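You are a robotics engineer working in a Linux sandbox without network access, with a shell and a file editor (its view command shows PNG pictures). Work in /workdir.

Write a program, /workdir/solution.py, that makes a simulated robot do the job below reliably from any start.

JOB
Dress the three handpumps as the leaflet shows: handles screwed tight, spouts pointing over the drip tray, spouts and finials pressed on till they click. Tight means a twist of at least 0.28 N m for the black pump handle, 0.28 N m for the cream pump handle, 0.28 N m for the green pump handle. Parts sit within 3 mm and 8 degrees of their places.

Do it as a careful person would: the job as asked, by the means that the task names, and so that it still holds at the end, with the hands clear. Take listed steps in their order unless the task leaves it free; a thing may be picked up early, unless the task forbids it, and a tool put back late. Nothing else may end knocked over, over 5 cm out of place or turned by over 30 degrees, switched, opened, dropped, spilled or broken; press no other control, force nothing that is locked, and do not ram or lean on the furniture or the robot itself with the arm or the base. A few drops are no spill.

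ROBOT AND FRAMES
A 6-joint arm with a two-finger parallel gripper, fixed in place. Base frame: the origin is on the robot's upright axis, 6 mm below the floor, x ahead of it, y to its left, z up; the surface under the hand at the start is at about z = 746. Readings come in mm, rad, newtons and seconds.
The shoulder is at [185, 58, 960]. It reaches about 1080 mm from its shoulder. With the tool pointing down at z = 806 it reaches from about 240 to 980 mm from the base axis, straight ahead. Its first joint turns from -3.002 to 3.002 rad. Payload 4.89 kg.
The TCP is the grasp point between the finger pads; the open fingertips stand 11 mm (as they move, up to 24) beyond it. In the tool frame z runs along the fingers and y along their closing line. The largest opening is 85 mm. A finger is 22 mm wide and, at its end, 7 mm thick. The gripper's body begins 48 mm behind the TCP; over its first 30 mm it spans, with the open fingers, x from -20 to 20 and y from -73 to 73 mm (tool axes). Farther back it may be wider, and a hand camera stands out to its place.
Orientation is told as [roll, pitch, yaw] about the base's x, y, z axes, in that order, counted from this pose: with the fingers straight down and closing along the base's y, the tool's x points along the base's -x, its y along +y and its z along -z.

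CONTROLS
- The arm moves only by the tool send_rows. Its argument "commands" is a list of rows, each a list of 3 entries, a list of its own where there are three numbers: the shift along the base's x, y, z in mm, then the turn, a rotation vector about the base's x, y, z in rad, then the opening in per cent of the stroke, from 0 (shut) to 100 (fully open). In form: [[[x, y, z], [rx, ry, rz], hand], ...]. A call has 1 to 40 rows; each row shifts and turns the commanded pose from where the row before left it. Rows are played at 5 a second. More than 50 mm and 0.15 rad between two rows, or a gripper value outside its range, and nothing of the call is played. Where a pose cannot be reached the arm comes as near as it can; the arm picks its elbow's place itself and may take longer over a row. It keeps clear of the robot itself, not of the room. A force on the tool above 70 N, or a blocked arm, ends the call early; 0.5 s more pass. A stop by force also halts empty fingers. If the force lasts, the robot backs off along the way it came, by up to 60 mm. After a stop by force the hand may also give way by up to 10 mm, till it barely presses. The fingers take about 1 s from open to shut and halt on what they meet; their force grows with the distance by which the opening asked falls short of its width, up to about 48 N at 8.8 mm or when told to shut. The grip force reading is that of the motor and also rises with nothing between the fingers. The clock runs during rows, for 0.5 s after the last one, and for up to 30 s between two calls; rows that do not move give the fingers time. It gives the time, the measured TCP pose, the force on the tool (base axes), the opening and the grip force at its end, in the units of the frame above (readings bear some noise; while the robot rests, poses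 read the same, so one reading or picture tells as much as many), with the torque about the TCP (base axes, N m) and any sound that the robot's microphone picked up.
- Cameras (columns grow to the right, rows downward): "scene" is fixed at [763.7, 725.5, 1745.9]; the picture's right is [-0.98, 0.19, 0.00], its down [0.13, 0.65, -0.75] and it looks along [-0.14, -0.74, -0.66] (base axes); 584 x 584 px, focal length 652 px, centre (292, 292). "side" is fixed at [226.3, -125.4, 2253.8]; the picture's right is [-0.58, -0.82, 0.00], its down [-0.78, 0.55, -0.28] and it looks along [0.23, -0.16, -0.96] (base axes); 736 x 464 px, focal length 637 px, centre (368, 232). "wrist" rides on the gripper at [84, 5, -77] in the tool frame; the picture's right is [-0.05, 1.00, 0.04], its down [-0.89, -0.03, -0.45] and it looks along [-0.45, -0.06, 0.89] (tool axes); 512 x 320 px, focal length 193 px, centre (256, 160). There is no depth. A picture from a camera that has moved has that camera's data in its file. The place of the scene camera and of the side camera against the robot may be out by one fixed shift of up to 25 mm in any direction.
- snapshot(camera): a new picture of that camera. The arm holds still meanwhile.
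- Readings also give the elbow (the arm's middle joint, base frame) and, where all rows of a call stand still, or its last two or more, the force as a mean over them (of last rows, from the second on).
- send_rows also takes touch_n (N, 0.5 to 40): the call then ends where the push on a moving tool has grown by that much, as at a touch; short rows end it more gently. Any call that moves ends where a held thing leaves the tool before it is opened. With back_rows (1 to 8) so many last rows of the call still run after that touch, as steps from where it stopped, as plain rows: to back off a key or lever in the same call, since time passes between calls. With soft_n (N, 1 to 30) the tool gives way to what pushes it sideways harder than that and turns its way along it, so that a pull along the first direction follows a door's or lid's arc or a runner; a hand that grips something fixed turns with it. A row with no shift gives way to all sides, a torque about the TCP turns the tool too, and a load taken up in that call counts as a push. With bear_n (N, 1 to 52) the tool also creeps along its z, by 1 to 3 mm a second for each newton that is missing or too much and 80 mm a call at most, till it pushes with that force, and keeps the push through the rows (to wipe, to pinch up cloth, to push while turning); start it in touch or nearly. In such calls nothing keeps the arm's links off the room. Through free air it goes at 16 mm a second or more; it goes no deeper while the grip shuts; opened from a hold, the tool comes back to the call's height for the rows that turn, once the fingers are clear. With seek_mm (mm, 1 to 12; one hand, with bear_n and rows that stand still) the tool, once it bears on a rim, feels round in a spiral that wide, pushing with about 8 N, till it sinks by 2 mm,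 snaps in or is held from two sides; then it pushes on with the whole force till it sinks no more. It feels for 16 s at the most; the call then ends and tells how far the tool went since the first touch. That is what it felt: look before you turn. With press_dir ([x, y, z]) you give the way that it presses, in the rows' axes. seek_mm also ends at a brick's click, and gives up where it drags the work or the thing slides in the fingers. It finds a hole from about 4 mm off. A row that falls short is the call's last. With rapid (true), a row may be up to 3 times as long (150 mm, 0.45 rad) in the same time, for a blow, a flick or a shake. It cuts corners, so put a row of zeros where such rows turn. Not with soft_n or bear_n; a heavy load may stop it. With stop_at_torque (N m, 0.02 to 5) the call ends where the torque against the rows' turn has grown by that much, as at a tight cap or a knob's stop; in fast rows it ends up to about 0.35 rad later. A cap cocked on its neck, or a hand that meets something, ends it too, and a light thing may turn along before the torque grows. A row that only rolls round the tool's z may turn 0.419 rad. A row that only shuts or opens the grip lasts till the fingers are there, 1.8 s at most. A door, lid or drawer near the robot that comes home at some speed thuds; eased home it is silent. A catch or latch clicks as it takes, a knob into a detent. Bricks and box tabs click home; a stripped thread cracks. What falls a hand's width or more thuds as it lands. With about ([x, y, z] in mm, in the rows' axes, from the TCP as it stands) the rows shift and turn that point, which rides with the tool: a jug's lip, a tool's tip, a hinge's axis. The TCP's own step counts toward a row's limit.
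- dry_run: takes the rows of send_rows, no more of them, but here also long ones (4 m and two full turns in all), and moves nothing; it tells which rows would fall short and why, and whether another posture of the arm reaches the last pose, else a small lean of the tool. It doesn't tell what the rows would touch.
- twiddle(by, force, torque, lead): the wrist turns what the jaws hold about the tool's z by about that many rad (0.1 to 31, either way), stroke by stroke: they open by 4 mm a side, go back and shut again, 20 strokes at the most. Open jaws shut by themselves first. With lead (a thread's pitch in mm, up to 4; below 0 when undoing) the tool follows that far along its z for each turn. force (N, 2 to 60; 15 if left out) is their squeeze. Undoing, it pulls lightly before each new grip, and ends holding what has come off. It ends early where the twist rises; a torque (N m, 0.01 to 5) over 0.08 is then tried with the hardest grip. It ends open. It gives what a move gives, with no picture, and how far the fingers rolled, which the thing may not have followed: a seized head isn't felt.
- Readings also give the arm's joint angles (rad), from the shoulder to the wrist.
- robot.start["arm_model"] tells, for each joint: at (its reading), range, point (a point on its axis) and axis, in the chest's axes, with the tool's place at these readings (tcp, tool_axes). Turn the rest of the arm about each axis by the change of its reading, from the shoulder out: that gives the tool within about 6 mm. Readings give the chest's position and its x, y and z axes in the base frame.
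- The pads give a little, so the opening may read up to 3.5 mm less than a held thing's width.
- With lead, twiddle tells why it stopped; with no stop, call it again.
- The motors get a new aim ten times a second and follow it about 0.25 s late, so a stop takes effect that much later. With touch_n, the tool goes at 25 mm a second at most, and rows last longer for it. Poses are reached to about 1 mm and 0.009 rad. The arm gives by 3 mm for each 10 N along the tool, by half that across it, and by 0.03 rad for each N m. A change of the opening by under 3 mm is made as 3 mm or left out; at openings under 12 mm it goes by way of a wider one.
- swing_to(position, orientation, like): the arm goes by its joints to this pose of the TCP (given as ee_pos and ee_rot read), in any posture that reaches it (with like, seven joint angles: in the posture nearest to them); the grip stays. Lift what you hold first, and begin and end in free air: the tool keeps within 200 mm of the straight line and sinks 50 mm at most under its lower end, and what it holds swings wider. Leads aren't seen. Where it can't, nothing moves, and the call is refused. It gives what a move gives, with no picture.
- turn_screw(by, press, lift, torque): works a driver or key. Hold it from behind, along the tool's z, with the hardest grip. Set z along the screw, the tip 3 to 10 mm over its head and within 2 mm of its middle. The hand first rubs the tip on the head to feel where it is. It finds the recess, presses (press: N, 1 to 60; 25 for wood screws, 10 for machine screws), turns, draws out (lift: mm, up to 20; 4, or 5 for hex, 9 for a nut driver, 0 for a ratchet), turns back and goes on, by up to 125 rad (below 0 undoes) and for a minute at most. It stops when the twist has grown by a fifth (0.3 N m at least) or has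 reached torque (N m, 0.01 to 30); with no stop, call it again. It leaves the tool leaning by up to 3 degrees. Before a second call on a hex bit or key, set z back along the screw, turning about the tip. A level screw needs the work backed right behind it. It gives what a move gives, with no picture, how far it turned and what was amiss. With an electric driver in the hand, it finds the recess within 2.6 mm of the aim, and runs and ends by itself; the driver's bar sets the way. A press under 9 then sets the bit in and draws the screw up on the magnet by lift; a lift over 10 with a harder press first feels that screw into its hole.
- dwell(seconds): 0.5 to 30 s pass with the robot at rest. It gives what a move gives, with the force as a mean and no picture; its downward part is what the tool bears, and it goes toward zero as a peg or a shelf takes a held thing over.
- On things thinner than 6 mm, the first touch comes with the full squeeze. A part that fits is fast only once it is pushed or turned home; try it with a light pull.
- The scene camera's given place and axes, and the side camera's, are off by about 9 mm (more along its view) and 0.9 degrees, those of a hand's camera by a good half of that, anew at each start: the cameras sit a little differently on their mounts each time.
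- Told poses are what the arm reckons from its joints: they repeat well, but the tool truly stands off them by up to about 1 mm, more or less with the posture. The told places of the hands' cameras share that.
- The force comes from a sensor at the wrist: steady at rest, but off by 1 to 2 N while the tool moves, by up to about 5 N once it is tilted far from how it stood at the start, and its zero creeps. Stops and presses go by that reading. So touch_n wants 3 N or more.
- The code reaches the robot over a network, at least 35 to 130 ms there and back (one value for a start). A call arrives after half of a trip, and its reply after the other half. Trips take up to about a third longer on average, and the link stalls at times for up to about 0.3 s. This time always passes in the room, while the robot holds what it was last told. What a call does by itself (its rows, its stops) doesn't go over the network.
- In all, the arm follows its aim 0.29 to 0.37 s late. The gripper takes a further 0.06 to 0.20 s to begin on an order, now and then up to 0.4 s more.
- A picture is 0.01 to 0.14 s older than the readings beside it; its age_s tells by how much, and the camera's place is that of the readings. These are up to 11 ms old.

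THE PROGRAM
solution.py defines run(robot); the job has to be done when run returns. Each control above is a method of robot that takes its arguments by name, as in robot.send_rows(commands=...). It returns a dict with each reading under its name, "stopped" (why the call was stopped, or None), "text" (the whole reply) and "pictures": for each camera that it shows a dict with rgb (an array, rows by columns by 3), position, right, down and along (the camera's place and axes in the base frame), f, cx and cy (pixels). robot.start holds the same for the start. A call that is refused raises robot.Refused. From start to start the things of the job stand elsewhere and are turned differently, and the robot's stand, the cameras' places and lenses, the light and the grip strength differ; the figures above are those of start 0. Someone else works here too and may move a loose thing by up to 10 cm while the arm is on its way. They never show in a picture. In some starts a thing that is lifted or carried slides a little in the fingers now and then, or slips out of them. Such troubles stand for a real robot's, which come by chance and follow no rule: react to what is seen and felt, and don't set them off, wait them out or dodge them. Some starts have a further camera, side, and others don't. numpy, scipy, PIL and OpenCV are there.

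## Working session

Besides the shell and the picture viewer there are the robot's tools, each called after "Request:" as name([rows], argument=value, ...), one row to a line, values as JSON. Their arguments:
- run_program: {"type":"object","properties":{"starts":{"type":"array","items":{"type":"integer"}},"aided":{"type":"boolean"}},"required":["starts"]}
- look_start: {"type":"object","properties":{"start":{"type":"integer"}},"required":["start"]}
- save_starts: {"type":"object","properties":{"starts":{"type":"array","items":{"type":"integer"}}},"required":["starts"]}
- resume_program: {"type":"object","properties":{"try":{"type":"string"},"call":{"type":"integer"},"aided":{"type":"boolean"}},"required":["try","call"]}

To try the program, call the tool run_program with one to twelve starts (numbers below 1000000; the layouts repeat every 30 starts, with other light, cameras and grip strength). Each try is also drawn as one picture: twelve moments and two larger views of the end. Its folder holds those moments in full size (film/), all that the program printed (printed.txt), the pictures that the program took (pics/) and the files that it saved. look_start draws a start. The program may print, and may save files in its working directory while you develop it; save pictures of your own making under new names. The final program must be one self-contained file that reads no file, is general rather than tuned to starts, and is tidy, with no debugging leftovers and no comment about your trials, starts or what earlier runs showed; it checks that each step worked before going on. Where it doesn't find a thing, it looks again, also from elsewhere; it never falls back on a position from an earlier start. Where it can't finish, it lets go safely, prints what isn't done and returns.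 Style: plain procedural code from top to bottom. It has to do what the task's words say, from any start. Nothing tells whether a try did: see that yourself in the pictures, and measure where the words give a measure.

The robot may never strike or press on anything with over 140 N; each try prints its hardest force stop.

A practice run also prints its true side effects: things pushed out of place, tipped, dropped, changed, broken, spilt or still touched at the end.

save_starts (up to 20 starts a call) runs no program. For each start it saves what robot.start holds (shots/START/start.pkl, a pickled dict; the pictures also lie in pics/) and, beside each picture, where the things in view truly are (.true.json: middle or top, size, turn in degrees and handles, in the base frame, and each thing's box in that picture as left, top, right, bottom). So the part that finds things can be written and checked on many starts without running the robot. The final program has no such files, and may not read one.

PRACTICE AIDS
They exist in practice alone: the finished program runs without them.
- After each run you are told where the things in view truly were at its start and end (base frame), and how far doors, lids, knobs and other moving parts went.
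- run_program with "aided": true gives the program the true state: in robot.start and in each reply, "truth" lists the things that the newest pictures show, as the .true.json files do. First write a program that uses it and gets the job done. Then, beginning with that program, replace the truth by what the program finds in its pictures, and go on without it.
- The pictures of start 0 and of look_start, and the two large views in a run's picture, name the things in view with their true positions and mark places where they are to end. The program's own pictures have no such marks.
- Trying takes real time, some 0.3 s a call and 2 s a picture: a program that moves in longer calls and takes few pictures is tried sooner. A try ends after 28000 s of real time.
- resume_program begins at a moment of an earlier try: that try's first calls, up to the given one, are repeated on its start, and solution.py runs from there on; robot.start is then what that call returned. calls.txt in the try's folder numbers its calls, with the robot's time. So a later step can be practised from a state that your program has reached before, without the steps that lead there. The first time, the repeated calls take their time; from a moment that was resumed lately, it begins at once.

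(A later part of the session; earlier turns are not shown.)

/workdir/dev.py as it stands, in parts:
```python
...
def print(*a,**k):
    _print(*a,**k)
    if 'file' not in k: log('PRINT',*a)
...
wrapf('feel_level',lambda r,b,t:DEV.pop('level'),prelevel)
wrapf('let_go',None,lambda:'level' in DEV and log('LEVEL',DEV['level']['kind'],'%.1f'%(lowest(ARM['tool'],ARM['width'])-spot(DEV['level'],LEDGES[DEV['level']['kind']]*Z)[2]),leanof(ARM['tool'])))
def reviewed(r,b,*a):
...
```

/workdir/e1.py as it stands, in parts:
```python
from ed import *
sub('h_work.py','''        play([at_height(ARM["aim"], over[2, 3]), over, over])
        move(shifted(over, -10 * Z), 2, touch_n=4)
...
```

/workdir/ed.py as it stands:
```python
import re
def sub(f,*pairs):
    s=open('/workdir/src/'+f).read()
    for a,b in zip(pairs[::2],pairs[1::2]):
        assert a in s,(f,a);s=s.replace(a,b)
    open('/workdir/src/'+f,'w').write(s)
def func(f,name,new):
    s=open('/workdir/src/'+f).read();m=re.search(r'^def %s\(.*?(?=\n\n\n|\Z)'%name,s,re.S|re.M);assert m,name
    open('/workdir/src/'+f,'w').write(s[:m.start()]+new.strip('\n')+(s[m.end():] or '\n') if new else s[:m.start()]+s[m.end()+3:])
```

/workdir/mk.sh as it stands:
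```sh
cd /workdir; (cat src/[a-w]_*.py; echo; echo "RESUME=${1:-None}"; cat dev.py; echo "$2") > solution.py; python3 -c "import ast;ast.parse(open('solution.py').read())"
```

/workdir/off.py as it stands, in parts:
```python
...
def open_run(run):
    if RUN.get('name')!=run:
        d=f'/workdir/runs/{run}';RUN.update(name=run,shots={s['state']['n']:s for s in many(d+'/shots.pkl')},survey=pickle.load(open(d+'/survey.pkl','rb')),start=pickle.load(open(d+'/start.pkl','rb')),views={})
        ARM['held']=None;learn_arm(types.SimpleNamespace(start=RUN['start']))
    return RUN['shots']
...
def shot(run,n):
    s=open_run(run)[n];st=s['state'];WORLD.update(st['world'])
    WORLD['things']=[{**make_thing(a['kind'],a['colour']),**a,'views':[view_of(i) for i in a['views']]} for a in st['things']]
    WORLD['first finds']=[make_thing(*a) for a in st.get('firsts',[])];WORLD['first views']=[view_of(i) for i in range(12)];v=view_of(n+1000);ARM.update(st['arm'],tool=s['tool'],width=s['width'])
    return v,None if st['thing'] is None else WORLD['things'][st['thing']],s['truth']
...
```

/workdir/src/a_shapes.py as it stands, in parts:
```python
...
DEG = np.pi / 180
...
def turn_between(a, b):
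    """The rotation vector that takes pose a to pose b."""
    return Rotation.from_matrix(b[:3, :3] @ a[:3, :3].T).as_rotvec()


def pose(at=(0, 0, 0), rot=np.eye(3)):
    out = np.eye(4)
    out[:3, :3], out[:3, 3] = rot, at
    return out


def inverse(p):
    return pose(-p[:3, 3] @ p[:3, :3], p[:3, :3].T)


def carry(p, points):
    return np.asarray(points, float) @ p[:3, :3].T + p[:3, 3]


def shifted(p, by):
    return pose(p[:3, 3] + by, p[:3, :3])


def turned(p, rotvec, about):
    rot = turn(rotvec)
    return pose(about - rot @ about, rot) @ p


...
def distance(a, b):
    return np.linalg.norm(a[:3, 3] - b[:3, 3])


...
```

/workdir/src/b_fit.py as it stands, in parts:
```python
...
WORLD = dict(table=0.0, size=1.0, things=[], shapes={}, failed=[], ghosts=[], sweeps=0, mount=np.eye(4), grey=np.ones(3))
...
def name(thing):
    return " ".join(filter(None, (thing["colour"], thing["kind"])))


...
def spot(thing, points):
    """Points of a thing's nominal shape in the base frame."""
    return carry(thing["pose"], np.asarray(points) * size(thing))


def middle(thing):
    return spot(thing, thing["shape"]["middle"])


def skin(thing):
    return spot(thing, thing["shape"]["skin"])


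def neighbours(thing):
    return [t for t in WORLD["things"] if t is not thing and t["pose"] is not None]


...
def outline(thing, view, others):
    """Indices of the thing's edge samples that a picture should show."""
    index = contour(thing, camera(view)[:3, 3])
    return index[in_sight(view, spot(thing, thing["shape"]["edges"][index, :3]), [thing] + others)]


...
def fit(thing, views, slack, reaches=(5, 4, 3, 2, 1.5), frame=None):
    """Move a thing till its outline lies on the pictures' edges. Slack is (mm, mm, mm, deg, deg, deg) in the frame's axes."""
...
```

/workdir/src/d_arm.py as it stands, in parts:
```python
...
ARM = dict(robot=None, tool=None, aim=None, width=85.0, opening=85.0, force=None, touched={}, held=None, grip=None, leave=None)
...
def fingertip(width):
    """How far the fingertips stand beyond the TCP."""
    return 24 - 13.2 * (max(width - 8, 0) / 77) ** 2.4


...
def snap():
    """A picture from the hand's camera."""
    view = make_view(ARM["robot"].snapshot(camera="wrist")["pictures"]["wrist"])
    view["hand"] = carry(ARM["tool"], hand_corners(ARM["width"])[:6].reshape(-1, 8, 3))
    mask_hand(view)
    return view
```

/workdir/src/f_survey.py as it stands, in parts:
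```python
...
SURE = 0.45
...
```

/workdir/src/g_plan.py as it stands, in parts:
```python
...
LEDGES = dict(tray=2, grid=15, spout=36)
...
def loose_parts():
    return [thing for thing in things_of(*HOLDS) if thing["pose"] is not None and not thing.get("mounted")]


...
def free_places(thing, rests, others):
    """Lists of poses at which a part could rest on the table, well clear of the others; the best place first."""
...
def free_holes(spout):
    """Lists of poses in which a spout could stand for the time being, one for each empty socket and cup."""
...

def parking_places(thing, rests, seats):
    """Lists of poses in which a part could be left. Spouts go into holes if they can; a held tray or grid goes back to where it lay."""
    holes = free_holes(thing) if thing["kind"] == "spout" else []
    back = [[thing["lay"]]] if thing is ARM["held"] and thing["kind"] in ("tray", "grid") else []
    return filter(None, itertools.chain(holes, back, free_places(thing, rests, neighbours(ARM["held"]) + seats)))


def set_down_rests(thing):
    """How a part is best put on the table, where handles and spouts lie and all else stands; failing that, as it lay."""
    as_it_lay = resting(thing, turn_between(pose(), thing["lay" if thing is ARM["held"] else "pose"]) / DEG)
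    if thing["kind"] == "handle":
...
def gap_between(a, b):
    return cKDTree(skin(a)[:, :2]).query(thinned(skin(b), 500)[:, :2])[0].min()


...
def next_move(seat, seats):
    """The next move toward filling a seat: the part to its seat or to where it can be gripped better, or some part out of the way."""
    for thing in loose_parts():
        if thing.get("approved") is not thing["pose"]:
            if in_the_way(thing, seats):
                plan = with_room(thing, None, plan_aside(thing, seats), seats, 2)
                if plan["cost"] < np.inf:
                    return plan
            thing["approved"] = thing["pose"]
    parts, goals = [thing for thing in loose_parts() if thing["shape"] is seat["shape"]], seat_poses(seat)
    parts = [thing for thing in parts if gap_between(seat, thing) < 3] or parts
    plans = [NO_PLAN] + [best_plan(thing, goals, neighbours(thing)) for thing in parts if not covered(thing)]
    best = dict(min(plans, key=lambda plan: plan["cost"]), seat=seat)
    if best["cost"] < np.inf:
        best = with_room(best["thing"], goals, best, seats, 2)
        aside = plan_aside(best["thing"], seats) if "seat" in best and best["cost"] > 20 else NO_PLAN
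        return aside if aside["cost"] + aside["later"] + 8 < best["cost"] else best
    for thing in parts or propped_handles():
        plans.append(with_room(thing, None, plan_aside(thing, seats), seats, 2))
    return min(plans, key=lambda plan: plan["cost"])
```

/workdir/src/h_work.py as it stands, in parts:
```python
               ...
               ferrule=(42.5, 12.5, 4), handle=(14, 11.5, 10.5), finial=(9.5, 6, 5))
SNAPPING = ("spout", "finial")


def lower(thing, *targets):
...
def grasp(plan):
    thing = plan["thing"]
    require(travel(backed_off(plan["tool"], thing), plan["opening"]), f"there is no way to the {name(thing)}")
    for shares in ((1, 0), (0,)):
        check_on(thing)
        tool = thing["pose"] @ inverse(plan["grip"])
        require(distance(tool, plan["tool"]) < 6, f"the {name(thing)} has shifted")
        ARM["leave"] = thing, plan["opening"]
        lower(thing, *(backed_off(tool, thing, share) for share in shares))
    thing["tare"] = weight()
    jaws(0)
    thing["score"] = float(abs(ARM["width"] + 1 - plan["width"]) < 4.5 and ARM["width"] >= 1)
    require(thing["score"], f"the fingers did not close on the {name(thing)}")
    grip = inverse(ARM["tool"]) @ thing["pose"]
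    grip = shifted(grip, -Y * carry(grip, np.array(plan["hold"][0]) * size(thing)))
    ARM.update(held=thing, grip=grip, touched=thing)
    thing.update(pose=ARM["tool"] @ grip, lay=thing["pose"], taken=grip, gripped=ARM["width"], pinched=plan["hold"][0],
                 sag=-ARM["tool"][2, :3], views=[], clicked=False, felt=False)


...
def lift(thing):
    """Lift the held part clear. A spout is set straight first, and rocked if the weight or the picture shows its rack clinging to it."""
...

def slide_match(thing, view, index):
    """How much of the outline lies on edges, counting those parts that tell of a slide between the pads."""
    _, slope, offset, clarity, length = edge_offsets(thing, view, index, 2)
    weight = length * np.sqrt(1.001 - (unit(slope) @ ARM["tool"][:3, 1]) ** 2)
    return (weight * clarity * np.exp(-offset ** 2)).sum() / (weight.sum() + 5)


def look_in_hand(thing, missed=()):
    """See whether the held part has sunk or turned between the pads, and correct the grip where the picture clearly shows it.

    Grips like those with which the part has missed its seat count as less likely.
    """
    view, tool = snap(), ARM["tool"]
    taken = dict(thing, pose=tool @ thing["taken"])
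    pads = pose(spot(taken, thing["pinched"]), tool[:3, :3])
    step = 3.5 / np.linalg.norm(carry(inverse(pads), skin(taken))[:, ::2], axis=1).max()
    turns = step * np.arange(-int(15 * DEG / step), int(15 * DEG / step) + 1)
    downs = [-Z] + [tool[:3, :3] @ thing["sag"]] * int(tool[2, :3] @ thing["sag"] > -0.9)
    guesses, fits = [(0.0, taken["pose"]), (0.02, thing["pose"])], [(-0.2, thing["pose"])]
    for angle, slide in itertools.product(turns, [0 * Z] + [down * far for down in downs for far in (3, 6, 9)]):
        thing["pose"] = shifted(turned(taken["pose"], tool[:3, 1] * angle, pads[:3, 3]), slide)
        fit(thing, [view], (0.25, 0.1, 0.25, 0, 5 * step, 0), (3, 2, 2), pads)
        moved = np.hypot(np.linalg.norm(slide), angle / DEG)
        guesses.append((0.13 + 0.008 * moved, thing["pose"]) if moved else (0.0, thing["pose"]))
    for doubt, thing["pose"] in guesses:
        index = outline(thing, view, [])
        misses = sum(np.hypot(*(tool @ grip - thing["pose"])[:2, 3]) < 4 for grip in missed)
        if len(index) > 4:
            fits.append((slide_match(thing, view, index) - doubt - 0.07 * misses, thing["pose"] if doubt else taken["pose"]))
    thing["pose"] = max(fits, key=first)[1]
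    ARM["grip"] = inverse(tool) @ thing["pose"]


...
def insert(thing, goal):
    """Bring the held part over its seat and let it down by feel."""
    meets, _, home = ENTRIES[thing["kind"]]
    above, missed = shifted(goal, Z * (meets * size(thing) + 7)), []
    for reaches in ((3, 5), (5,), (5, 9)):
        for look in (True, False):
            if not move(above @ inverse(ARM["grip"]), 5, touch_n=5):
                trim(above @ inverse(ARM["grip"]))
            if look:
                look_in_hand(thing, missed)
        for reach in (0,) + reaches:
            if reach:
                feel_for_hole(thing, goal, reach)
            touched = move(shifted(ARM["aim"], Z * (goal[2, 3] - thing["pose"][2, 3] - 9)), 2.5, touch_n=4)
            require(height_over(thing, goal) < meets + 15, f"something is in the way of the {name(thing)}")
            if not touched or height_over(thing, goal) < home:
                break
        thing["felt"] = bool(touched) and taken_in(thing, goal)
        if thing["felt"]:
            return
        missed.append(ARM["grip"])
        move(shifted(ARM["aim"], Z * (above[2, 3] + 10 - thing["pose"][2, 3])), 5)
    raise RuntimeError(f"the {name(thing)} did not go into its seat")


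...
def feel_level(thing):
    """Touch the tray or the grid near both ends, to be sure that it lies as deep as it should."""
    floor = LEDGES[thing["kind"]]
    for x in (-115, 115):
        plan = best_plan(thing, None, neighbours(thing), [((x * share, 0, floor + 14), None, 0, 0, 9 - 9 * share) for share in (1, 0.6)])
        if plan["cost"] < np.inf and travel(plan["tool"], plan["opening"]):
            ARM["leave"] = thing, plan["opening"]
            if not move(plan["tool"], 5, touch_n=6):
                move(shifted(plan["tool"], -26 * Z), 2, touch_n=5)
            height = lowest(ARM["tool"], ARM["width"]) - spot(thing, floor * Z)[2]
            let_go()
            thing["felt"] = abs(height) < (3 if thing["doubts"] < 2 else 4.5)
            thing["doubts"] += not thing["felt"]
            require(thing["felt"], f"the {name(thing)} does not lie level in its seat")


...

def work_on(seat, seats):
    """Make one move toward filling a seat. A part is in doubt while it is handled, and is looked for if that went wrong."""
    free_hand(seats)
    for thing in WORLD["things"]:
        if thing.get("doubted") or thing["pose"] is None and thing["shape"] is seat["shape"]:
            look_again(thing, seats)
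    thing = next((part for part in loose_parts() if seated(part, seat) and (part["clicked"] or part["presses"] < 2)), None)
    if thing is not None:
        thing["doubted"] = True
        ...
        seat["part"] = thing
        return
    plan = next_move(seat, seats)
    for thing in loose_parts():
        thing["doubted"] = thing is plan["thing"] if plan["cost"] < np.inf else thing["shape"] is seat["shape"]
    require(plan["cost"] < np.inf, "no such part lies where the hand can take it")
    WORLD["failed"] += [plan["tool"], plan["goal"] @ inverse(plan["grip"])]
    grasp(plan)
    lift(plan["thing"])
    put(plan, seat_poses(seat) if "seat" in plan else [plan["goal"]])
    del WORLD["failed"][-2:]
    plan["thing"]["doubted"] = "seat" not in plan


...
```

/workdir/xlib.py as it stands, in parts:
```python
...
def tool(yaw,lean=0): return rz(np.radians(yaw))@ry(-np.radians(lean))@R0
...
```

```bash
cd /workdir && export OMP_NUM_THREADS=1 OPENBLAS_NUM_THREADS=1; cat > t37.py <<'E'
"""margins of long slides over the believed grip, in recorded in-hand shots"""
from off import *
import collections
M=collections.defaultdict(list)
for d in sorted(sum((glob.glob('runs/'+a+'/shots.pkl') for a in sys.argv[1:]),[])):
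    run=d.split('/')[1];S=open_run(run)
    for n in sorted(S):
        if S[n]['state']['tag']!='inhand' or (run=='041_start89' and n>190): continue
        view,thing,T=shot(run,n);tool=ARM['tool']
        if thing['kind'] not in('spout','clip','handle','ferrule','finial'): continue
        taken=dict(thing,pose=tool@thing['taken']);pads=pose(spot(taken,thing['pinched']),tool[:3,:3])
        step=3.5/np.linalg.norm(carry(inverse(pads),skin(taken))[:,::2],axis=1).max()
        def sc(angle,slide):
            thing['pose']=shifted(turned(taken['pose'],tool[:3,1]*angle,pads[:3,3]),slide)
            fit(thing,[view],(0.25,0.1,0.25,0,5*step,0),(3,2,2),pads);i=outline(thing,view,[]);j=outline(thing,view,neighbours(thing))
            return slide_match(thing,view,i) if len(i)>4 else 0
        down=tool[:3,:3]@thing['sag'];room=((carry(tool,fingertip(ARM['width'])*Z)-skin(taken))@down).max()
        s0=sc(0,0*Z);L=[(sc(a*step,down*f),f,a) for f in np.arange(12,min(room,34),3) for a in range(-2,3) if abs(a*step)<5*DEG]
        if L:
            b=max(L);M[thing['kind']].append(b[0]-s0)
            if b[0]-s0>.05 or run=='041_start89': print(run,n,name(thing),'%.2f'%s0,np.round(b,2),flush=True)
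for k,m in M.items(): print(k,len(m),np.sort(m)[::-1][:14])
E
timeout 560 python3 t37.py '041_*'; cat v/s0.txt
```

```text
041_start85 151 spout 0.04 [ 0.12 24.    0.  ]
041_start85 181 spout 0.06 [ 0.12 27.   -2.  ]
041_start88 138 spout 0.17 [ 0.24 12.    1.  ]
041_start88 379 yellow clip 0.18 [ 0.66 27.    0.  ]
041_start88 381 yellow clip 0.20 [ 0.62 24.    0.  ]
041_start88 391 yellow clip 0.15 [ 0.62 24.    0.  ]
041_start88 398 yellow clip 0.20 [ 0.62 24.    0.  ]
041_start88 408 yellow clip 0.21 [ 0.6 24.   1. ]
041_start88 410 yellow clip 0.20 [ 0.63 24.    1.  ]
041_start89 147 spout 0.18 [ 0.39 24.    0.  ]
041_start89 149 spout 0.04 [ 0.15 15.   -1.  ]
041_start89 159 spout 0.09 [ 0.15 21.    0.  ]
041_start89 168 spout 0.13 [ 0.12 21.    1.  ]
041_start89 178 spout 0.12 [ 0.46 24.   -1.  ]
041_start89 180 spout 0.18 [ 0.59 21.    2.  ]
041_start89 189 spout 0.20 [ 0.56 18.    2.  ]
ferrule 39 [-0.08 -0.15 -0.15 -0.29 -0.31 -0.32 -0.33 -0.38 -0.39 -0.4  -0.4  -0.4  -0.41 -0.43]
handle 43 [-0.21 -0.22 -0.22 -0.27 -0.28 -0.29 -0.29 -0.3  -0.3  -0.31 -0.32 -0.32 -0.33 -0.34]
spout 49 [0.42 0.36 0.33 0.22 0.11 0.07 0.07 0.06 0.06 0.05 0.05 0.04 0.04 0.03]
clip 46 [ 0.48  0.46  0.43  0.42  0.42  0.38 -0.08 -0.09 -0.16 -0.16 -0.24 -0.26 -0.29 -0.3 ]
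finial 38 [ 0.03 -0.02 -0.09 -0.14 -0.15 -0.18 -0.24 -0.24 -0.25 -0.25 -0.26 -0.26 -0.27 -0.29]
30 first -10.3 table err -0.5 close 0.61 min 0.51 [-2.  2. -8.] tra 3.7 gri 0.8 col 2.0 fer 2.1 fin 2.0 han 1.9  low  58s
```

```bash
cd /workdir && export OMP_NUM_THREADS=1 OPENBLAS_NUM_THREADS=1; cat > t.py <<'E'
from ed import *
func('h_work.py','look_in_hand','''def slides(taken, pads):
    """The ways in which a held part may have moved, as turns about the pads' middle and shifts: a little, or a long way down."""
    step = 3.5 / np.linalg.norm(carry(inverse(pads), skin(taken))[:, ::2], axis=1).max()
    turns = step * np.arange(-int(15 * DEG / step), int(15 * DEG / step) + 1)
    sag = pads[:3, :3] @ taken["sag"]
    short = [0 * Z] + [down * far for down in [-Z] + [sag] * int(sag[2] > -0.9) for far in (3, 6, 9)]
    room = ((carry(ARM["tool"], fingertip(ARM["width"]) * Z) - skin(taken)) @ sag).max()
    long = [sag * far for far in np.arange(12, min(room - 5, 34), 3)]
    return [*itertools.product(turns, short), *itertools.product(turns[np.abs(turns) < 5 * DEG], long)]


def look_in_hand(thing, missed=()):
    """See whether the held part has sunk or turned between the pads, and correct the grip where the picture clearly shows it.

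    Grips like those with which the part has missed its seat count as less likely.
    """
    view, tool = snap(), ARM["tool"]
    taken, believed = dict(thing, pose=tool @ thing["taken"]), thing["pose"]
    pads = pose(spot(taken, thing["pinched"]), tool[:3, :3])
    guesses, fits = [(0.0, taken["pose"]), (0.02, believed)], []
    for angle, slide in slides(taken, pads):
        thing["pose"] = shifted(turned(taken["pose"], tool[:3, 1] * angle, pads[:3, 3]), slide)
        fit(thing, [view], (0.25, 0.1, 0.25, 0, 0.25, 0), (3, 2, 2), pads)
        moved = np.hypot(np.linalg.norm(slide) if np.linalg.norm(slide) < 10 else 6, angle / DEG)
        guesses.append((0.13 + 0.008 * moved, thing["pose"]) if moved else (0.0, thing["pose"]))
    for doubt, thing["pose"] in guesses:
        shown = max(slide_match(thing, view), 0.15 * (thing["pose"] is believed))
        misses = sum(np.hypot(*(tool @ grip - thing["pose"])[:2, 3]) < 4 for grip in missed)
        fits.append((shown - doubt - 0.07 * misses, thing["pose"] if doubt else taken["pose"]))
    thing["pose"] = max(fits, key=first)[1]
    ARM["grip"] = inverse(tool) @ thing["pose"]
''')
sub('h_work.py','''def slide_match(thing, view, index):
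    """How much of the outline lies on edges, counting those parts that tell of a slide between the pads."""
''','''def slide_match(thing, view):
    """How much of the outline lies on edges, counting those parts that tell of a slide between the pads."""
    index = outline(thing, view, [])
    if len(index) < 5:
        return 0
''','views=[], clicked=False, felt=False)','views=[], clicked=False, felt=False, misses=0)','''    raise RuntimeError(f"the {name(thing)} did not go into its seat")''','''    thing["misses"] += 1
    raise RuntimeError(f"the {name(thing)} did not go into its seat")''','''    lift(plan["thing"])
''','''    lift(plan["thing"])
    look_in_hand(plan["thing"])
''')
func('g_plan.py','parking_places','''def parking_places(thing, rests, seats):
    """Lists of poses in which a part could be left.

    A spout goes into a hole, unless it keeps missing holes as it is held now. A held tray or grid goes back to where it lay.
    """
    held = thing is ARM["held"]
    holes = free_holes(thing) if thing["kind"] == "spout" and not (held and thing["misses"] > 1) else []
    back = [[thing["lay"]]] if held and thing["kind"] in ("tray", "grid") else []
    return filter(None, itertools.chain(holes, back, free_places(thing, rests, neighbours(ARM["held"]) + seats)))
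''')
sub('h_work.py','''    for thing in loose_parts():
        thing["doubted"] = thing is plan["thing"] if plan["cost"] < np.inf else thing["shape"] is seat["shape"]
''','''    for thing in [plan["thing"]] if plan["cost"] < np.inf else suspects(seat):
        thing["doubted"] = True
''','''def work_on(seat, seats):''','''def suspects(seat):
    """The parts whose places are in doubt when there is no move for a seat: those that fit it, and faint finds next to them."""
    parts = [thing for thing in loose_parts() if thing["shape"] is seat["shape"]]
    return parts + [thing for thing in loose_parts() if thing["score"] <= SURE and any(gap_between(part, thing) < 40 for part in parts)]


def work_on(seat, seats):''')
E
PYTHONPATH=. python3 t.py; grep -n "something is in the way" -B3 -A3 src/h_work.py; grep -n doubted src/*.py | cut -c1-150; cat v/s0.txt
```

```text
206-            if reach:
207-                feel_for_hole(thing, goal, reach)
208-            touched = move(shifted(ARM["aim"], Z * (goal[2, 3] - thing["pose"][2, 3] - 9)), 2.5, touch_n=4)
209:            require(height_over(thing, goal) < meets + 15, f"something is in the way of the {name(thing)}")
210-            if not touched or height_over(thing, goal) < home:
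211-                break
212-        thing["felt"] = bool(touched) and taken_in(thing, goal)
src/f_survey.py:106:        if thing.get("doubted") or support(thing, best_views(chart["views"], middle(thing), 5)) < 0.4:
src/f_survey.py:109:            thing.update(pose=None, doubted=False)
src/f_survey.py:145:    thing["doubted"] = False
src/h_work.py:37:        thing.update(doubted=True, doubts=thing["doubts"] + 1)
src/h_work.py:335:    thing["doubted"] = True
src/h_work.py:362:        if thing.get("doubted") or thing["pose"] is None and thing["shape"] is seat["shape"]:
src/h_work.py:366:        thing["doubted"] = True
src/h_work.py:374:        thing.update(pose=seat["pose"], mounted=True, doubted=False)
src/h_work.py:379:        thing["doubted"] = True
src/h_work.py:387:    plan["thing"]["doubted"] = "seat" not in plan
30 first -10.3 table err -0.5 close 0.61 min 0.51 [-2.  2. -8.] tra 3.7 gri 0.8 col 2.0 fer 2.1 fin 2.0 han 1.9  low  58s
31 first 6.0 table err -0.1 close 0.63 min 0.53 [-3.  3.  8.] tra 0.8 gri 0.7 col 1.4 fer 0.5 fin 0.5 han 2.3  low [('black handle', 0.35)] 58s
```

```bash
cd /workdir && export OMP_NUM_THREADS=1 OPENBLAS_NUM_THREADS=1; cat > t.py <<'E'
from ed import *
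sub('h_work.py','''    thing["misses"] += 1
''','','felt=False, misses=0)','felt=False, tries=0)','''    for reaches in ((3, 5), (5,), (5, 9)):
''','''    thing["tries"] += 1
    for reaches in ((3, 5), (5,), (5, 9)):
''')
sub('g_plan.py','thing["misses"] > 1','thing["tries"] > 1')
E
PYTHONPATH=. python3 t.py; cat > t38.py <<'E'
"""look_in_hand on the shots taken right after lifting a spout"""
from off import *
import off
c=0
for d in sorted(sum((glob.glob('runs/'+a+'/shots.pkl') for a in sys.argv[1:]),[])):
    run=d.split('/')[1];S=open_run(run)
    for n in sorted(S):
        st=S[n]['state']
        if st['tag'] or st['held'] is None: continue
        view,_,T=shot(run,n);t=WORLD['things'][st['held']];b=t['pose'];off.snap=lambda:view
        t0=time.time();look_in_hand(t);off.snap=snap;c+=1
        if distance(b,t['pose'])>.1:
            q=[q for q in T if 'spout' in q['name'] and np.linalg.norm(middle(t)-q['centre'])<40]
            print(run,n,name(t),(t['pose']-b)[:3,3],turn_between(b,t['pose'])/DEG,q and q[0]['centre']-middle(t),'%.1fs'%(time.time()-t0),flush=True)
print(c)
E
timeout 570 python3 t38.py '041_*' '040_*' '038_*' '037_*'; cat v/s0.txt
```

```text
037_start57 145 spout [ 0.88 -1.76  0.03] [-2.81 -1.36 -0.01] [-0.84 -2.19 -0.52] 0.3s
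037_start57 178 spout [ 0.8  -1.82  0.06] [-2.86 -1.27 -0.  ] [] 0.3s
041_start89 144 spout [ -0.33  -0.22 -20.98] [-1.07  1.05 -0.  ] [1.21 0.06 0.88] 0.3s
88
30 first -10.3 table err -0.5 close 0.61 min 0.51 [-2.  2. -8.] tra 3.7 gri 0.8 col 2.0 fer 2.1 fin 2.0 han 1.9  low  58s
31 first 6.0 table err -0.1 close 0.63 min 0.53 [-3.  3.  8.] tra 0.8 gri 0.7 col 1.4 fer 0.5 fin 0.5 han 2.3  low [('black handle', 0.35)] 58s
```

```bash
cd /workdir && export OMP_NUM_THREADS=1 OPENBLAS_NUM_THREADS=1; ps aux | grep t32 | head; grep -E "inhand spout|check spout" runs/037_start57/log.txt | head -8 | cut -c1-170; cat v/s0.txt
```

```text
agent    10226  0.0  0.0   4320  2640 ?        S    15:39   0:00 grep t32
 133  363.8 check spout moved(tool) [ 0.5 -0.2  0.7] [-0.2  0.2 -0.1] edge 0.70 paint 0.89 TRUE-est(tool) [-0.1 -1.5 -0.9] tilt 2/2 yaw -0
 137  373.2 check spout moved(tool) [-0.1 -0.  -0. ] [-0.   0.  -0.2] edge 0.72 paint 0.79 TRUE-est(tool) [ 0.  -1.5 -0.9] tilt 2/2 yaw -0
 148  391.0 inhand spout moved(tool) [0. 0. 0.] [0. 0. 0.] edge 0.58 paint 0.80 TRUE-est(tool) [-0.6 -1.1 -1. ] tilt 1/0 yaw -1
 150  394.2 inhand spout moved(tool) [0. 0. 0.] [ 0. -0.  0.] edge 0.48 paint 0.74 TRUE-est(tool) [-0.2 -1.3 -1.4] tilt 0/0 yaw -2
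 168  436.2 check spout moved(tool) [ 0.4 -0.4  0.9] [-0.1  0.3 -0.8] edge 0.64 paint 0.84 
 170  443.4 check spout moved(tool) [-0.  -0.3  0.4] [0.3 0.1 0.3] edge 0.76 paint 0.81 
 181  460.4 inhand spout moved(tool) [0. 0. 0.] [0. 0. 0.] edge 0.60 paint 0.65 
 183  463.3 inhand spout moved(tool) [0. 0. 0.] [ 0.  0. -0.] edge 0.53 paint 0.74 
30 first -10.3 table err -0.5 close 0.61 min 0.51 [-2.  2. -8.] tra 3.7 gri 0.8 col 2.0 fer 2.1 fin 2.0 han 1.9  low  58s
31 first 6.0 table err -0.1 close 0.63 min 0.53 [-3.  3.  8.] tra 0.8 gri 0.7 col 1.4 fer 0.5 fin 0.5 han 2.3  low [('black handle', 0.35)] 58s
```

```bash
cd /workdir && export OMP_NUM_THREADS=1 OPENBLAS_NUM_THREADS=1; cat > t.py <<'E'
from ed import *
sub('h_work.py','floor = LEDGES[thing["kind"]]','floor = FLOORS[thing["kind"]]','''SNAPPING = ("spout", "finial")
''','''SNAPPING = ("spout", "finial")
FLOORS = dict(tray=4, grid=15.8)
''','(3 if thing["doubts"] < 2 else 4.5)','(2.5 if thing["doubts"] < 2 else 4)')
E
PYTHONPATH=. python3 t.py; sed -i "s/LEDGES\[DEV/FLOORS[DEV/" dev.py; sh mk.sh; python3 -c "import solution"; rm -f log.txt; mkdir -p bak/12; cp src/*.py dev.py bak/12/
```

```text
(no output)
```

Request:
run_program(starts=[87,89,91,92,93,94,95,96], aided=true)

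```text
start 87: the program ran to its end; ended at 2069 s after 849 calls; force stops 0; side effects: none; picture: runs/042_start87/film.png
truly, at the start (base frame, mm): drip tray middle [455.0, -358.0, 756.0], turned 14.0 degrees; drip grid middle [413.0, -654.0, 759.0], turned -46.0 degrees; pillar collar middle [566.0, -185.0, 753.0], turned 104.0 degrees; red pump clip middle [288.0, -671.0, 781.0], turned 139.0 degrees; handle ferrule middle [518.0, -446.0, 759.0], turned 162.0 degrees; pillar collar middle [721.0, -281.0, 753.0], turned -139.0 degrees; blue pump clip middle [230.0, -527.0, 781.0], turned -140.0 degrees; handle ferrule middle [831.0, -138.0, 759.0], turned -4.0 degrees; pillar collar middle [608.0, -255.0, 753.0], turned 134.0 degrees; yellow pump clip middle [365.0, -806.0, 781.0], turned 38.0 degrees; handle ferrule middle [893.0, -515.0, 759.0], turned 98.0 degrees; black pump handle middle [830.0, -265.0, 761.0], turned -140.0 degrees; brass finial middle [803.0, -394.0, 759.0], turned 121.0 degrees; swan neck spout middle [147.0, -704.0, 840.0], turned -155.0 degrees; cream pump handle middle [675.0, -156.0, 761.0], turned -164.0 degrees; brass finial middle [818.0, -490.0, 759.0], turned -159.0 degrees
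truly, at the end (base frame, mm): drip tray middle [645.0, -566.0, 761.0], turned 41.0 degrees; drip grid middle [645.0, -565.0, 769.0], turned -139.0 degrees; pillar collar middle [568.0, -477.0, 782.0], turned 129.0 degrees; red pump clip middle [641.0, -400.0, 852.0], turned -138.0 degrees; handle ferrule middle [488.0, -545.0, 846.0], turned -53.0 degrees; pillar collar middle [489.0, -545.0, 782.0], turned -112.0 degrees; blue pump clip middle [561.0, -468.0, 852.0], turned -139.0 degrees; handle ferrule middle [649.0, -408.0, 846.0], turned 127.0 degrees; pillar collar middle [649.0, -408.0, 782.0], turned 144.0 degrees; yellow pump clip middle [481.0, -536.0, 852.0], turned -140.0 degrees; handle ferrule middle [569.0, -477.0, 846.0], turned -26.0 degrees; black pump handle middle [649.0, -408.0, 938.0], turned -75.0 degrees; brass finial middle [489.0, -545.0, 1022.0], turned -93.0 degrees; swan neck spout middle [702.0, -470.0, 856.0], turned -140.0 degrees; cream pump handle middle [569.0, -477.0, 938.0], turned 59.0 degrees; brass finial middle [649.0, -408.0, 1022.0], turned -14.0 degrees
Trouble: the green handle is not where it was.
Trouble: the green handle is not where it was.
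The three pumps are dressed.
plinth [ 568.9 -476.5  745. ] yaw -139.4 s 0.960 real 2350

start 89: the program ran to its end; ended at 1756 s after 721 calls; force stops 0; side effects: none; picture: runs/042_start89/film.png
truly, at the start (base frame, mm): drip tray middle [600.0, 303.0, 760.0], turned -136.0 degrees; drip grid middle [352.0, 352.0, 764.0], turned 112.0 degrees; pillar collar middle [119.0, 550.0, 757.0], turned -115.0 degrees; red pump clip middle [772.0, 138.0, 786.0], turned 71.0 degrees; handle ferrule middle [323.0, 908.0, 763.0], turned 21.0 degrees; pillar collar middle [301.0, 683.0, 757.0], turned 66.0 degrees; blue pump clip middle [813.0, 390.0, 786.0], turned -39.0 degrees; handle ferrule middle [191.0, 551.0, 763.0], turned -168.0 degrees; pillar collar middle [142.0, 650.0, 757.0], turned -143.0 degrees; yellow pump clip middle [530.0, 119.0, 786.0], turned 153.0 degrees; handle ferrule middle [368.0, 845.0, 763.0], turned -82.0 degrees; black pump handle middle [221.0, 784.0, 765.0], turned 120.0 degrees; brass finial middle [292.0, 636.0, 763.0], turned -121.0 degrees; swan neck spout middle [633.0, 119.0, 848.0], turned -45.0 degrees; cream pump handle middle [321.0, 782.0, 765.0], turned -58.0 degrees; brass finial middle [344.0, 717.0, 763.0], turned 86.0 degrees
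truly, at the end (base frame, mm): drip tray middle [487.0, 572.0, 766.0], turned 137.0 degrees; drip grid middle [488.0, 572.0, 774.0], turned 137.0 degrees; pillar collar middle [324.0, 559.0, 787.0], turned -113.0 degrees; red pump clip middle [315.0, 551.0, 861.0], turned -43.0 degrees; handle ferrule middle [484.0, 408.0, 854.0], turned 158.0 degrees; pillar collar middle [485.0, 408.0, 787.0], turned 172.0 degrees; blue pump clip middle [396.0, 474.0, 861.0], turned -43.0 degrees; handle ferrule middle [324.0, 559.0, 854.0], turned 149.0 degrees; pillar collar middle [404.0, 484.0, 787.0], turned -111.0 degrees; yellow pump clip middle [476.0, 399.0, 861.0], turned -43.0 degrees; handle ferrule middle [404.0, 484.0, 854.0], turned -5.0 degrees; black pump handle middle [324.0, 559.0, 950.0], turned -107.0 degrees; brass finial middle [484.0, 408.0, 1038.0], turned -162.0 degrees; swan neck spout middle [382.0, 620.0, 865.0], turned -44.0 degrees; cream pump handle middle [404.0, 483.0, 950.0], turned -50.0 degrees; brass finial middle [404.0, 483.0, 1038.0], turned 44.0 degrees
Trouble: something is in the way of the spout.
Trouble: the yellow clip is not where it was.
The three pumps are dressed.
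plinth [404.  483.3 748.4] yaw -43.3 s 1.002 real 2139

start 91: the program ran to its end; ended at 1818 s after 763 calls; force stops 0; side effects: none; picture: runs/042_start91/film.png
truly, at the start (base frame, mm): drip tray middle [363.0, -362.0, 760.0], turned -119.0 degrees; drip grid middle [314.0, -642.0, 764.0], turned 124.0 degrees; pillar collar middle [784.0, -469.0, 757.0], turned -120.0 degrees; red pump clip middle [180.0, -485.0, 785.0], turned -125.0 degrees; handle ferrule middle [572.0, -335.0, 763.0], turned -13.0 degrees; pillar collar middle [699.0, -320.0, 757.0], turned -162.0 degrees; blue pump clip middle [428.0, -817.0, 785.0], turned -123.0 degrees; handle ferrule middle [880.0, -200.0, 763.0], turned 38.0 degrees; pillar collar middle [904.0, -462.0, 757.0], turned 153.0 degrees; yellow pump clip middle [72.0, -854.0, 785.0], turned 6.0 degrees; handle ferrule middle [722.0, -565.0, 763.0], turned -86.0 degrees; black pump handle middle [687.0, -471.0, 776.0], turned 116.0 degrees; brass finial middle [932.0, -204.0, 763.0], turned -170.0 degrees; swan neck spout middle [152.0, -653.0, 846.0], turned -141.0 degrees; cream pump handle middle [537.0, -218.0, 765.0], turned 179.0 degrees; brass finial middle [652.0, -186.0, 763.0], turned 98.0 degrees
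truly, at the end (base frame, mm): drip tray middle [565.0, -580.0, 765.0], turned -141.0 degrees; drip grid middle [565.0, -580.0, 773.0], turned -141.0 degrees; pillar collar middle [491.0, -487.0, 786.0], turned -97.0 degrees; red pump clip middle [569.0, -411.0, 858.0], turned -142.0 degrees; handle ferrule middle [408.0, -553.0, 851.0], turned 117.0 degrees; pillar collar middle [407.0, -553.0, 786.0], turned -126.0 degrees; blue pump clip middle [484.0, -478.0, 858.0], turned -141.0 degrees; handle ferrule middle [576.0, -420.0, 851.0], turned -149.0 degrees; pillar collar middle [576.0, -420.0, 786.0], turned 118.0 degrees; yellow pump clip middle [400.0, -544.0, 858.0], turned -142.0 degrees; handle ferrule middle [492.0, -487.0, 851.0], turned -122.0 degrees; black pump handle middle [576.0, -420.0, 945.0], turned -85.0 degrees; brass finial middle [492.0, -487.0, 1030.0], turned 49.0 degrees; swan neck spout middle [628.0, -485.0, 862.0], turned -142.0 degrees; cream pump handle middle [492.0, -487.0, 945.0], turned -119.0 degrees; brass finial middle [576.0, -420.0, 1030.0], turned -119.0 degrees
Trouble: the black handle slipped out of the fingers.
Trouble: the grid is not where it was.
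The three pumps are dressed.
plinth [ 491.7 -486.4  749.3] yaw -141.7 s 0.977 real 2046

start 92: the program ran to its end; ended at 1833 s after 778 calls; force stops 0; side effects: none; picture: runs/042_start92/film.png
truly, at the start (base frame, mm): drip tray middle [400.0, -718.0, 744.0], turned 139.0 degrees; drip grid middle [432.0, -460.0, 748.0], turned 50.0 degrees; pillar collar middle [366.0, -380.0, 740.0], turned 113.0 degrees; red pump clip middle [269.0, -736.0, 771.0], turned 134.0 degrees; handle ferrule middle [527.0, -267.0, 747.0], turned -132.0 degrees; pillar collar middle [902.0, -494.0, 740.0], turned 68.0 degrees; blue pump clip middle [182.0, -588.0, 771.0], turned -75.0 degrees; handle ferrule middle [750.0, -554.0, 747.0], turned -126.0 degrees; pillar collar middle [763.0, -400.0, 740.0], turned -77.0 degrees; yellow pump clip middle [125.0, -654.0, 771.0], turned 38.0 degrees; handle ferrule middle [696.0, -338.0, 747.0], turned -151.0 degrees; black pump handle middle [981.0, -331.0, 763.0], turned 112.0 degrees; brass finial middle [463.0, -271.0, 747.0], turned -162.0 degrees; swan neck spout middle [112.0, -740.0, 836.0], turned -136.0 degrees; cream pump handle middle [870.0, -162.0, 749.0], turned -55.0 degrees; brass finial middle [779.0, -246.0, 747.0], turned -90.0 degrees
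truly, at the end (base frame, mm): drip tray middle [606.0, -595.0, 750.0], turned -137.0 degrees; drip grid middle [605.0, -595.0, 758.0], turned -137.0 degrees; pillar collar middle [604.0, -424.0, 772.0], turned 129.0 degrees; red pump clip middle [595.0, -415.0, 849.0], turned -138.0 degrees; handle ferrule middle [518.0, -503.0, 842.0], turned 110.0 degrees; pillar collar middle [434.0, -582.0, 772.0], turned 50.0 degrees; blue pump clip middle [510.0, -494.0, 849.0], turned -136.0 degrees; handle ferrule middle [436.0, -582.0, 842.0], turned 21.0 degrees; pillar collar middle [519.0, -503.0, 772.0], turned -34.0 degrees; yellow pump clip middle [426.0, -573.0, 849.0], turned -136.0 degrees; handle ferrule middle [604.0, -423.0, 842.0], turned 154.0 degrees; black pump handle middle [603.0, -424.0, 943.0], turned 145.0 degrees; brass finial middle [435.0, -582.0, 1035.0], turned -2.0 degrees; swan neck spout middle [664.0, -489.0, 854.0], turned -137.0 degrees; cream pump handle middle [519.0, -503.0, 943.0], turned 143.0 degrees; brass finial middle [519.0, -503.0, 1035.0], turned 126.0 degrees
The three pumps are dressed.
plinth [ 518.2 -502.3  732.8] yaw -137.0 s 1.051 real 2202

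start 93: the program ran to its end; ended at 1854 s after 783 calls; force stops 0; side effects: none; picture: runs/042_start93/film.png
truly, at the start (base frame, mm): drip tray middle [231.0, -437.0, 761.0], turned -128.0 degrees; drip grid middle [158.0, -805.0, 765.0], turned -62.0 degrees; pillar collar middle [541.0, -432.0, 758.0], turned 72.0 degrees; red pump clip middle [-18.0, -678.0, 788.0], turned 4.0 degrees; handle ferrule middle [603.0, -404.0, 764.0], turned -43.0 degrees; pillar collar middle [706.0, -683.0, 758.0], turned 100.0 degrees; blue pump clip middle [331.0, -938.0, 788.0], turned 41.0 degrees; handle ferrule middle [542.0, -723.0, 764.0], turned -74.0 degrees; pillar collar middle [820.0, -472.0, 758.0], turned -89.0 degrees; yellow pump clip middle [202.0, -631.0, 788.0], turned 74.0 degrees; handle ferrule middle [510.0, -333.0, 764.0], turned 171.0 degrees; black pump handle middle [556.0, -156.0, 767.0], turned 116.0 degrees; brass finial middle [366.0, -274.0, 765.0], turned 62.0 degrees; swan neck spout middle [-34.0, -817.0, 853.0], turned -137.0 degrees; cream pump handle middle [398.0, -353.0, 767.0], turned 124.0 degrees; brass finial middle [756.0, -335.0, 765.0], turned 113.0 degrees
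truly, at the end (base frame, mm): drip tray middle [433.0, -699.0, 767.0], turned -136.0 degrees; drip grid middle [432.0, -699.0, 775.0], turned 44.0 degrees; pillar collar middle [428.0, -528.0, 789.0], turned 116.0 degrees; red pump clip middle [419.0, -519.0, 866.0], turned -136.0 degrees; handle ferrule middle [345.0, -608.0, 859.0], turned 1.0 degrees; pillar collar middle [262.0, -687.0, 789.0], turned 158.0 degrees; blue pump clip middle [336.0, -598.0, 866.0], turned -135.0 degrees; handle ferrule middle [262.0, -687.0, 859.0], turned 59.0 degrees; pillar collar middle [345.0, -608.0, 789.0], turned -165.0 degrees; yellow pump clip middle [254.0, -678.0, 866.0], turned -136.0 degrees; handle ferrule middle [429.0, -528.0, 859.0], turned 66.0 degrees; black pump handle middle [428.0, -528.0, 959.0], turned 53.0 degrees; brass finial middle [345.0, -607.0, 1050.0], turned -149.0 degrees; swan neck spout middle [489.0, -592.0, 870.0], turned -136.0 degrees; cream pump handle middle [345.0, -607.0, 959.0], turned -168.0 degrees; brass finial middle [428.0, -528.0, 1050.0], turned -99.0 degrees
Trouble: the green handle is not where it was.
Trouble: the green handle is not where it was.
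The three pumps are dressed.
plinth [ 344.4 -607.8  750.1] yaw -136.3 s 1.046 real 2104

start 94: the program ran to its end; ended at 1591 s after 685 calls; force stops 0; side effects: none; picture: runs/042_start94/film.png
truly, at the start (base frame, mm): drip tray middle [404.0, -365.0, 758.0], turned 54.0 degrees; drip grid middle [347.0, -575.0, 761.0], turned -46.0 degrees; pillar collar middle [381.0, -239.0, 755.0], turned -98.0 degrees; red pump clip middle [417.0, -547.0, 782.0], turned 151.0 degrees; handle ferrule middle [724.0, -292.0, 760.0], turned -158.0 degrees; pillar collar middle [617.0, -195.0, 755.0], turned -19.0 degrees; blue pump clip middle [607.0, -560.0, 782.0], turned -39.0 degrees; handle ferrule middle [697.0, -452.0, 760.0], turned 177.0 degrees; pillar collar middle [526.0, -226.0, 755.0], turned -42.0 degrees; yellow pump clip middle [230.0, -779.0, 782.0], turned -53.0 degrees; handle ferrule middle [832.0, -351.0, 760.0], turned 169.0 degrees; black pump handle middle [606.0, -107.0, 763.0], turned 82.0 degrees; brass finial middle [1002.0, -280.0, 761.0], turned 25.0 degrees; swan neck spout middle [128.0, -583.0, 839.0], turned -133.0 degrees; cream pump handle middle [666.0, -156.0, 763.0], turned 88.0 degrees; brass finial middle [741.0, 7.0, 761.0], turned 35.0 degrees
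truly, at the end (base frame, mm): drip tray middle [623.0, -449.0, 763.0], turned -133.0 degrees; drip grid middle [623.0, -449.0, 771.0], turned 46.0 degrees; pillar collar middle [611.0, -298.0, 783.0], turned -66.0 degrees; red pump clip middle [602.0, -290.0, 851.0], turned -133.0 degrees; handle ferrule middle [541.0, -372.0, 845.0], turned -36.0 degrees; pillar collar middle [471.0, -447.0, 783.0], turned 9.0 degrees; blue pump clip middle [533.0, -364.0, 851.0], turned -133.0 degrees; handle ferrule middle [471.0, -446.0, 845.0], turned 178.0 degrees; pillar collar middle [541.0, -373.0, 783.0], turned -56.0 degrees; yellow pump clip middle [462.0, -439.0, 851.0], turned -133.0 degrees; handle ferrule middle [611.0, -298.0, 845.0], turned -67.0 degrees; black pump handle middle [611.0, -298.0, 934.0], turned -167.0 degrees; brass finial middle [471.0, -446.0, 1015.0], turned 172.0 degrees; swan neck spout middle [668.0, -351.0, 855.0], turned -131.0 degrees; cream pump handle middle [541.0, -372.0, 934.0], turned -129.0 degrees; brass finial middle [541.0, -372.0, 1015.0], turned -173.0 degrees
Trouble: the tray is not where it was.
The three pumps are dressed.
plinth [ 541.  -372.2  747.3] yaw -133.3 s 0.927 real 1875

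start 95: the program ran to its end; ended at 1879 s after 776 calls; force stops 0; side effects: none; picture: runs/042_start95/film.png
truly, at the start (base frame, mm): drip tray middle [364.0, -623.0, 751.0], turned -31.0 degrees; drip grid middle [365.0, -319.0, 755.0], turned 37.0 degrees; pillar collar middle [525.0, -148.0, 748.0], turned 172.0 degrees; red pump clip middle [166.0, -523.0, 775.0], turned 146.0 degrees; handle ferrule middle [522.0, -314.0, 754.0], turned 134.0 degrees; pillar collar middle [725.0, -202.0, 748.0], turned -67.0 degrees; blue pump clip middle [237.0, -663.0, 775.0], turned -143.0 degrees; handle ferrule middle [572.0, -62.0, 754.0], turned 61.0 degrees; pillar collar middle [721.0, -345.0, 748.0], turned -145.0 degrees; yellow pump clip middle [417.0, -815.0, 775.0], turned -25.0 degrees; handle ferrule middle [742.0, -480.0, 754.0], turned 122.0 degrees; black pump handle middle [679.0, -45.0, 761.0], turned -106.0 degrees; brass finial middle [710.0, -539.0, 754.0], turned 179.0 degrees; swan neck spout middle [117.0, -717.0, 833.0], turned -120.0 degrees; cream pump handle middle [663.0, -419.0, 765.0], turned -52.0 degrees; brass finial middle [899.0, -31.0, 754.0], turned 155.0 degrees
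truly, at the end (base frame, mm): drip tray middle [589.0, -504.0, 756.0], turned -135.0 degrees; drip grid middle [590.0, -504.0, 764.0], turned 44.0 degrees; pillar collar middle [437.0, -496.0, 776.0], turned -143.0 degrees; red pump clip middle [575.0, -343.0, 844.0], turned -135.0 degrees; handle ferrule middle [437.0, -495.0, 838.0], turned -16.0 degrees; pillar collar middle [583.0, -351.0, 776.0], turned -9.0 degrees; blue pump clip middle [502.0, -416.0, 844.0], turned -135.0 degrees; handle ferrule middle [583.0, -351.0, 838.0], turned -74.0 degrees; pillar collar middle [511.0, -424.0, 776.0], turned 4.0 degrees; yellow pump clip middle [430.0, -487.0, 845.0], turned -136.0 degrees; handle ferrule middle [510.0, -424.0, 838.0], turned -71.0 degrees; black pump handle middle [583.0, -352.0, 928.0], turned 153.0 degrees; brass finial middle [510.0, -424.0, 1008.0], turned -31.0 degrees; swan neck spout middle [638.0, -408.0, 848.0], turned -135.0 degrees; cream pump handle middle [510.0, -424.0, 928.0], turned -117.0 degrees; brass finial middle [583.0, -352.0, 1008.0], turned 20.0 degrees
Trouble: the tray did not go into its seat.
The three pumps are dressed.
plinth [ 510.4 -423.7  740.7] yaw -135.3 s 0.930 real 2231

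start 96: the program ran to its end; ended at 1954 s after 803 calls; force stops 0; side effects: none; picture: runs/042_start96/film.png
truly, at the start (base frame, mm): drip tray middle [417.0, -424.0, 742.0], turned -134.0 degrees; drip grid middle [316.0, -664.0, 746.0], turned -55.0 degrees; pillar collar middle [554.0, -182.0, 739.0], turned 86.0 degrees; red pump clip middle [249.0, -943.0, 768.0], turned -73.0 degrees; handle ferrule middle [559.0, -296.0, 745.0], turned 141.0 degrees; pillar collar middle [822.0, -511.0, 739.0], turned -62.0 degrees; blue pump clip middle [535.0, -710.0, 768.0], turned 29.0 degrees; handle ferrule middle [634.0, -130.0, 745.0], turned 60.0 degrees; pillar collar middle [912.0, -159.0, 739.0], turned -62.0 degrees; yellow pump clip middle [27.0, -854.0, 768.0], turned 111.0 degrees; handle ferrule middle [720.0, -90.0, 745.0], turned -44.0 degrees; black pump handle middle [644.0, -259.0, 749.0], turned 36.0 degrees; brass finial middle [725.0, -286.0, 746.0], turned -130.0 degrees; swan neck spout middle [198.0, -655.0, 831.0], turned -152.0 degrees; cream pump handle middle [1018.0, -243.0, 748.0], turned 0.0 degrees; brass finial middle [649.0, -315.0, 746.0], turned -22.0 degrees
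truly, at the end (base frame, mm): drip tray middle [572.0, -595.0, 748.0], turned -142.0 degrees; drip grid middle [572.0, -595.0, 756.0], turned 38.0 degrees; pillar collar middle [583.0, -430.0, 769.0], turned -24.0 degrees; red pump clip middle [576.0, -422.0, 843.0], turned -142.0 degrees; handle ferrule middle [411.0, -567.0, 836.0], turned 118.0 degrees; pillar collar middle [410.0, -566.0, 769.0], turned -54.0 degrees; blue pump clip middle [490.0, -490.0, 843.0], turned -141.0 degrees; handle ferrule middle [582.0, -431.0, 836.0], turned 39.0 degrees; pillar collar middle [497.0, -499.0, 769.0], turned 171.0 degrees; yellow pump clip middle [403.0, -558.0, 843.0], turned -142.0 degrees; handle ferrule middle [497.0, -499.0, 836.0], turned -80.0 degrees; black pump handle middle [583.0, -431.0, 933.0], turned -46.0 degrees; brass finial middle [497.0, -499.0, 1020.0], turned 14.0 degrees; swan neck spout middle [636.0, -497.0, 848.0], turned -141.0 degrees; cream pump handle middle [497.0, -499.0, 933.0], turned 170.0 degrees; brass finial middle [583.0, -431.0, 1020.0], turned 122.0 degrees
Trouble: the blue clip is not where it was.
Trouble: no such part lies where the hand can take it.
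Trouble: no such part lies where the hand can take it.
Trouble: no such part lies where the hand can take it.
Trouble: no such part lies where the hand can take it.
Trouble: no such part lies where the hand can take it.
Trouble: no such part lies where the hand can take it.
Trouble: no such part lies where the hand can take it.
Trouble: no such part lies where the hand can take it.
Trouble: the finial is not where it was.
The three pumps are dressed.
plinth [ 497.  -499.2  731.7] yaw -141.9 s 1.000 real 2252
```

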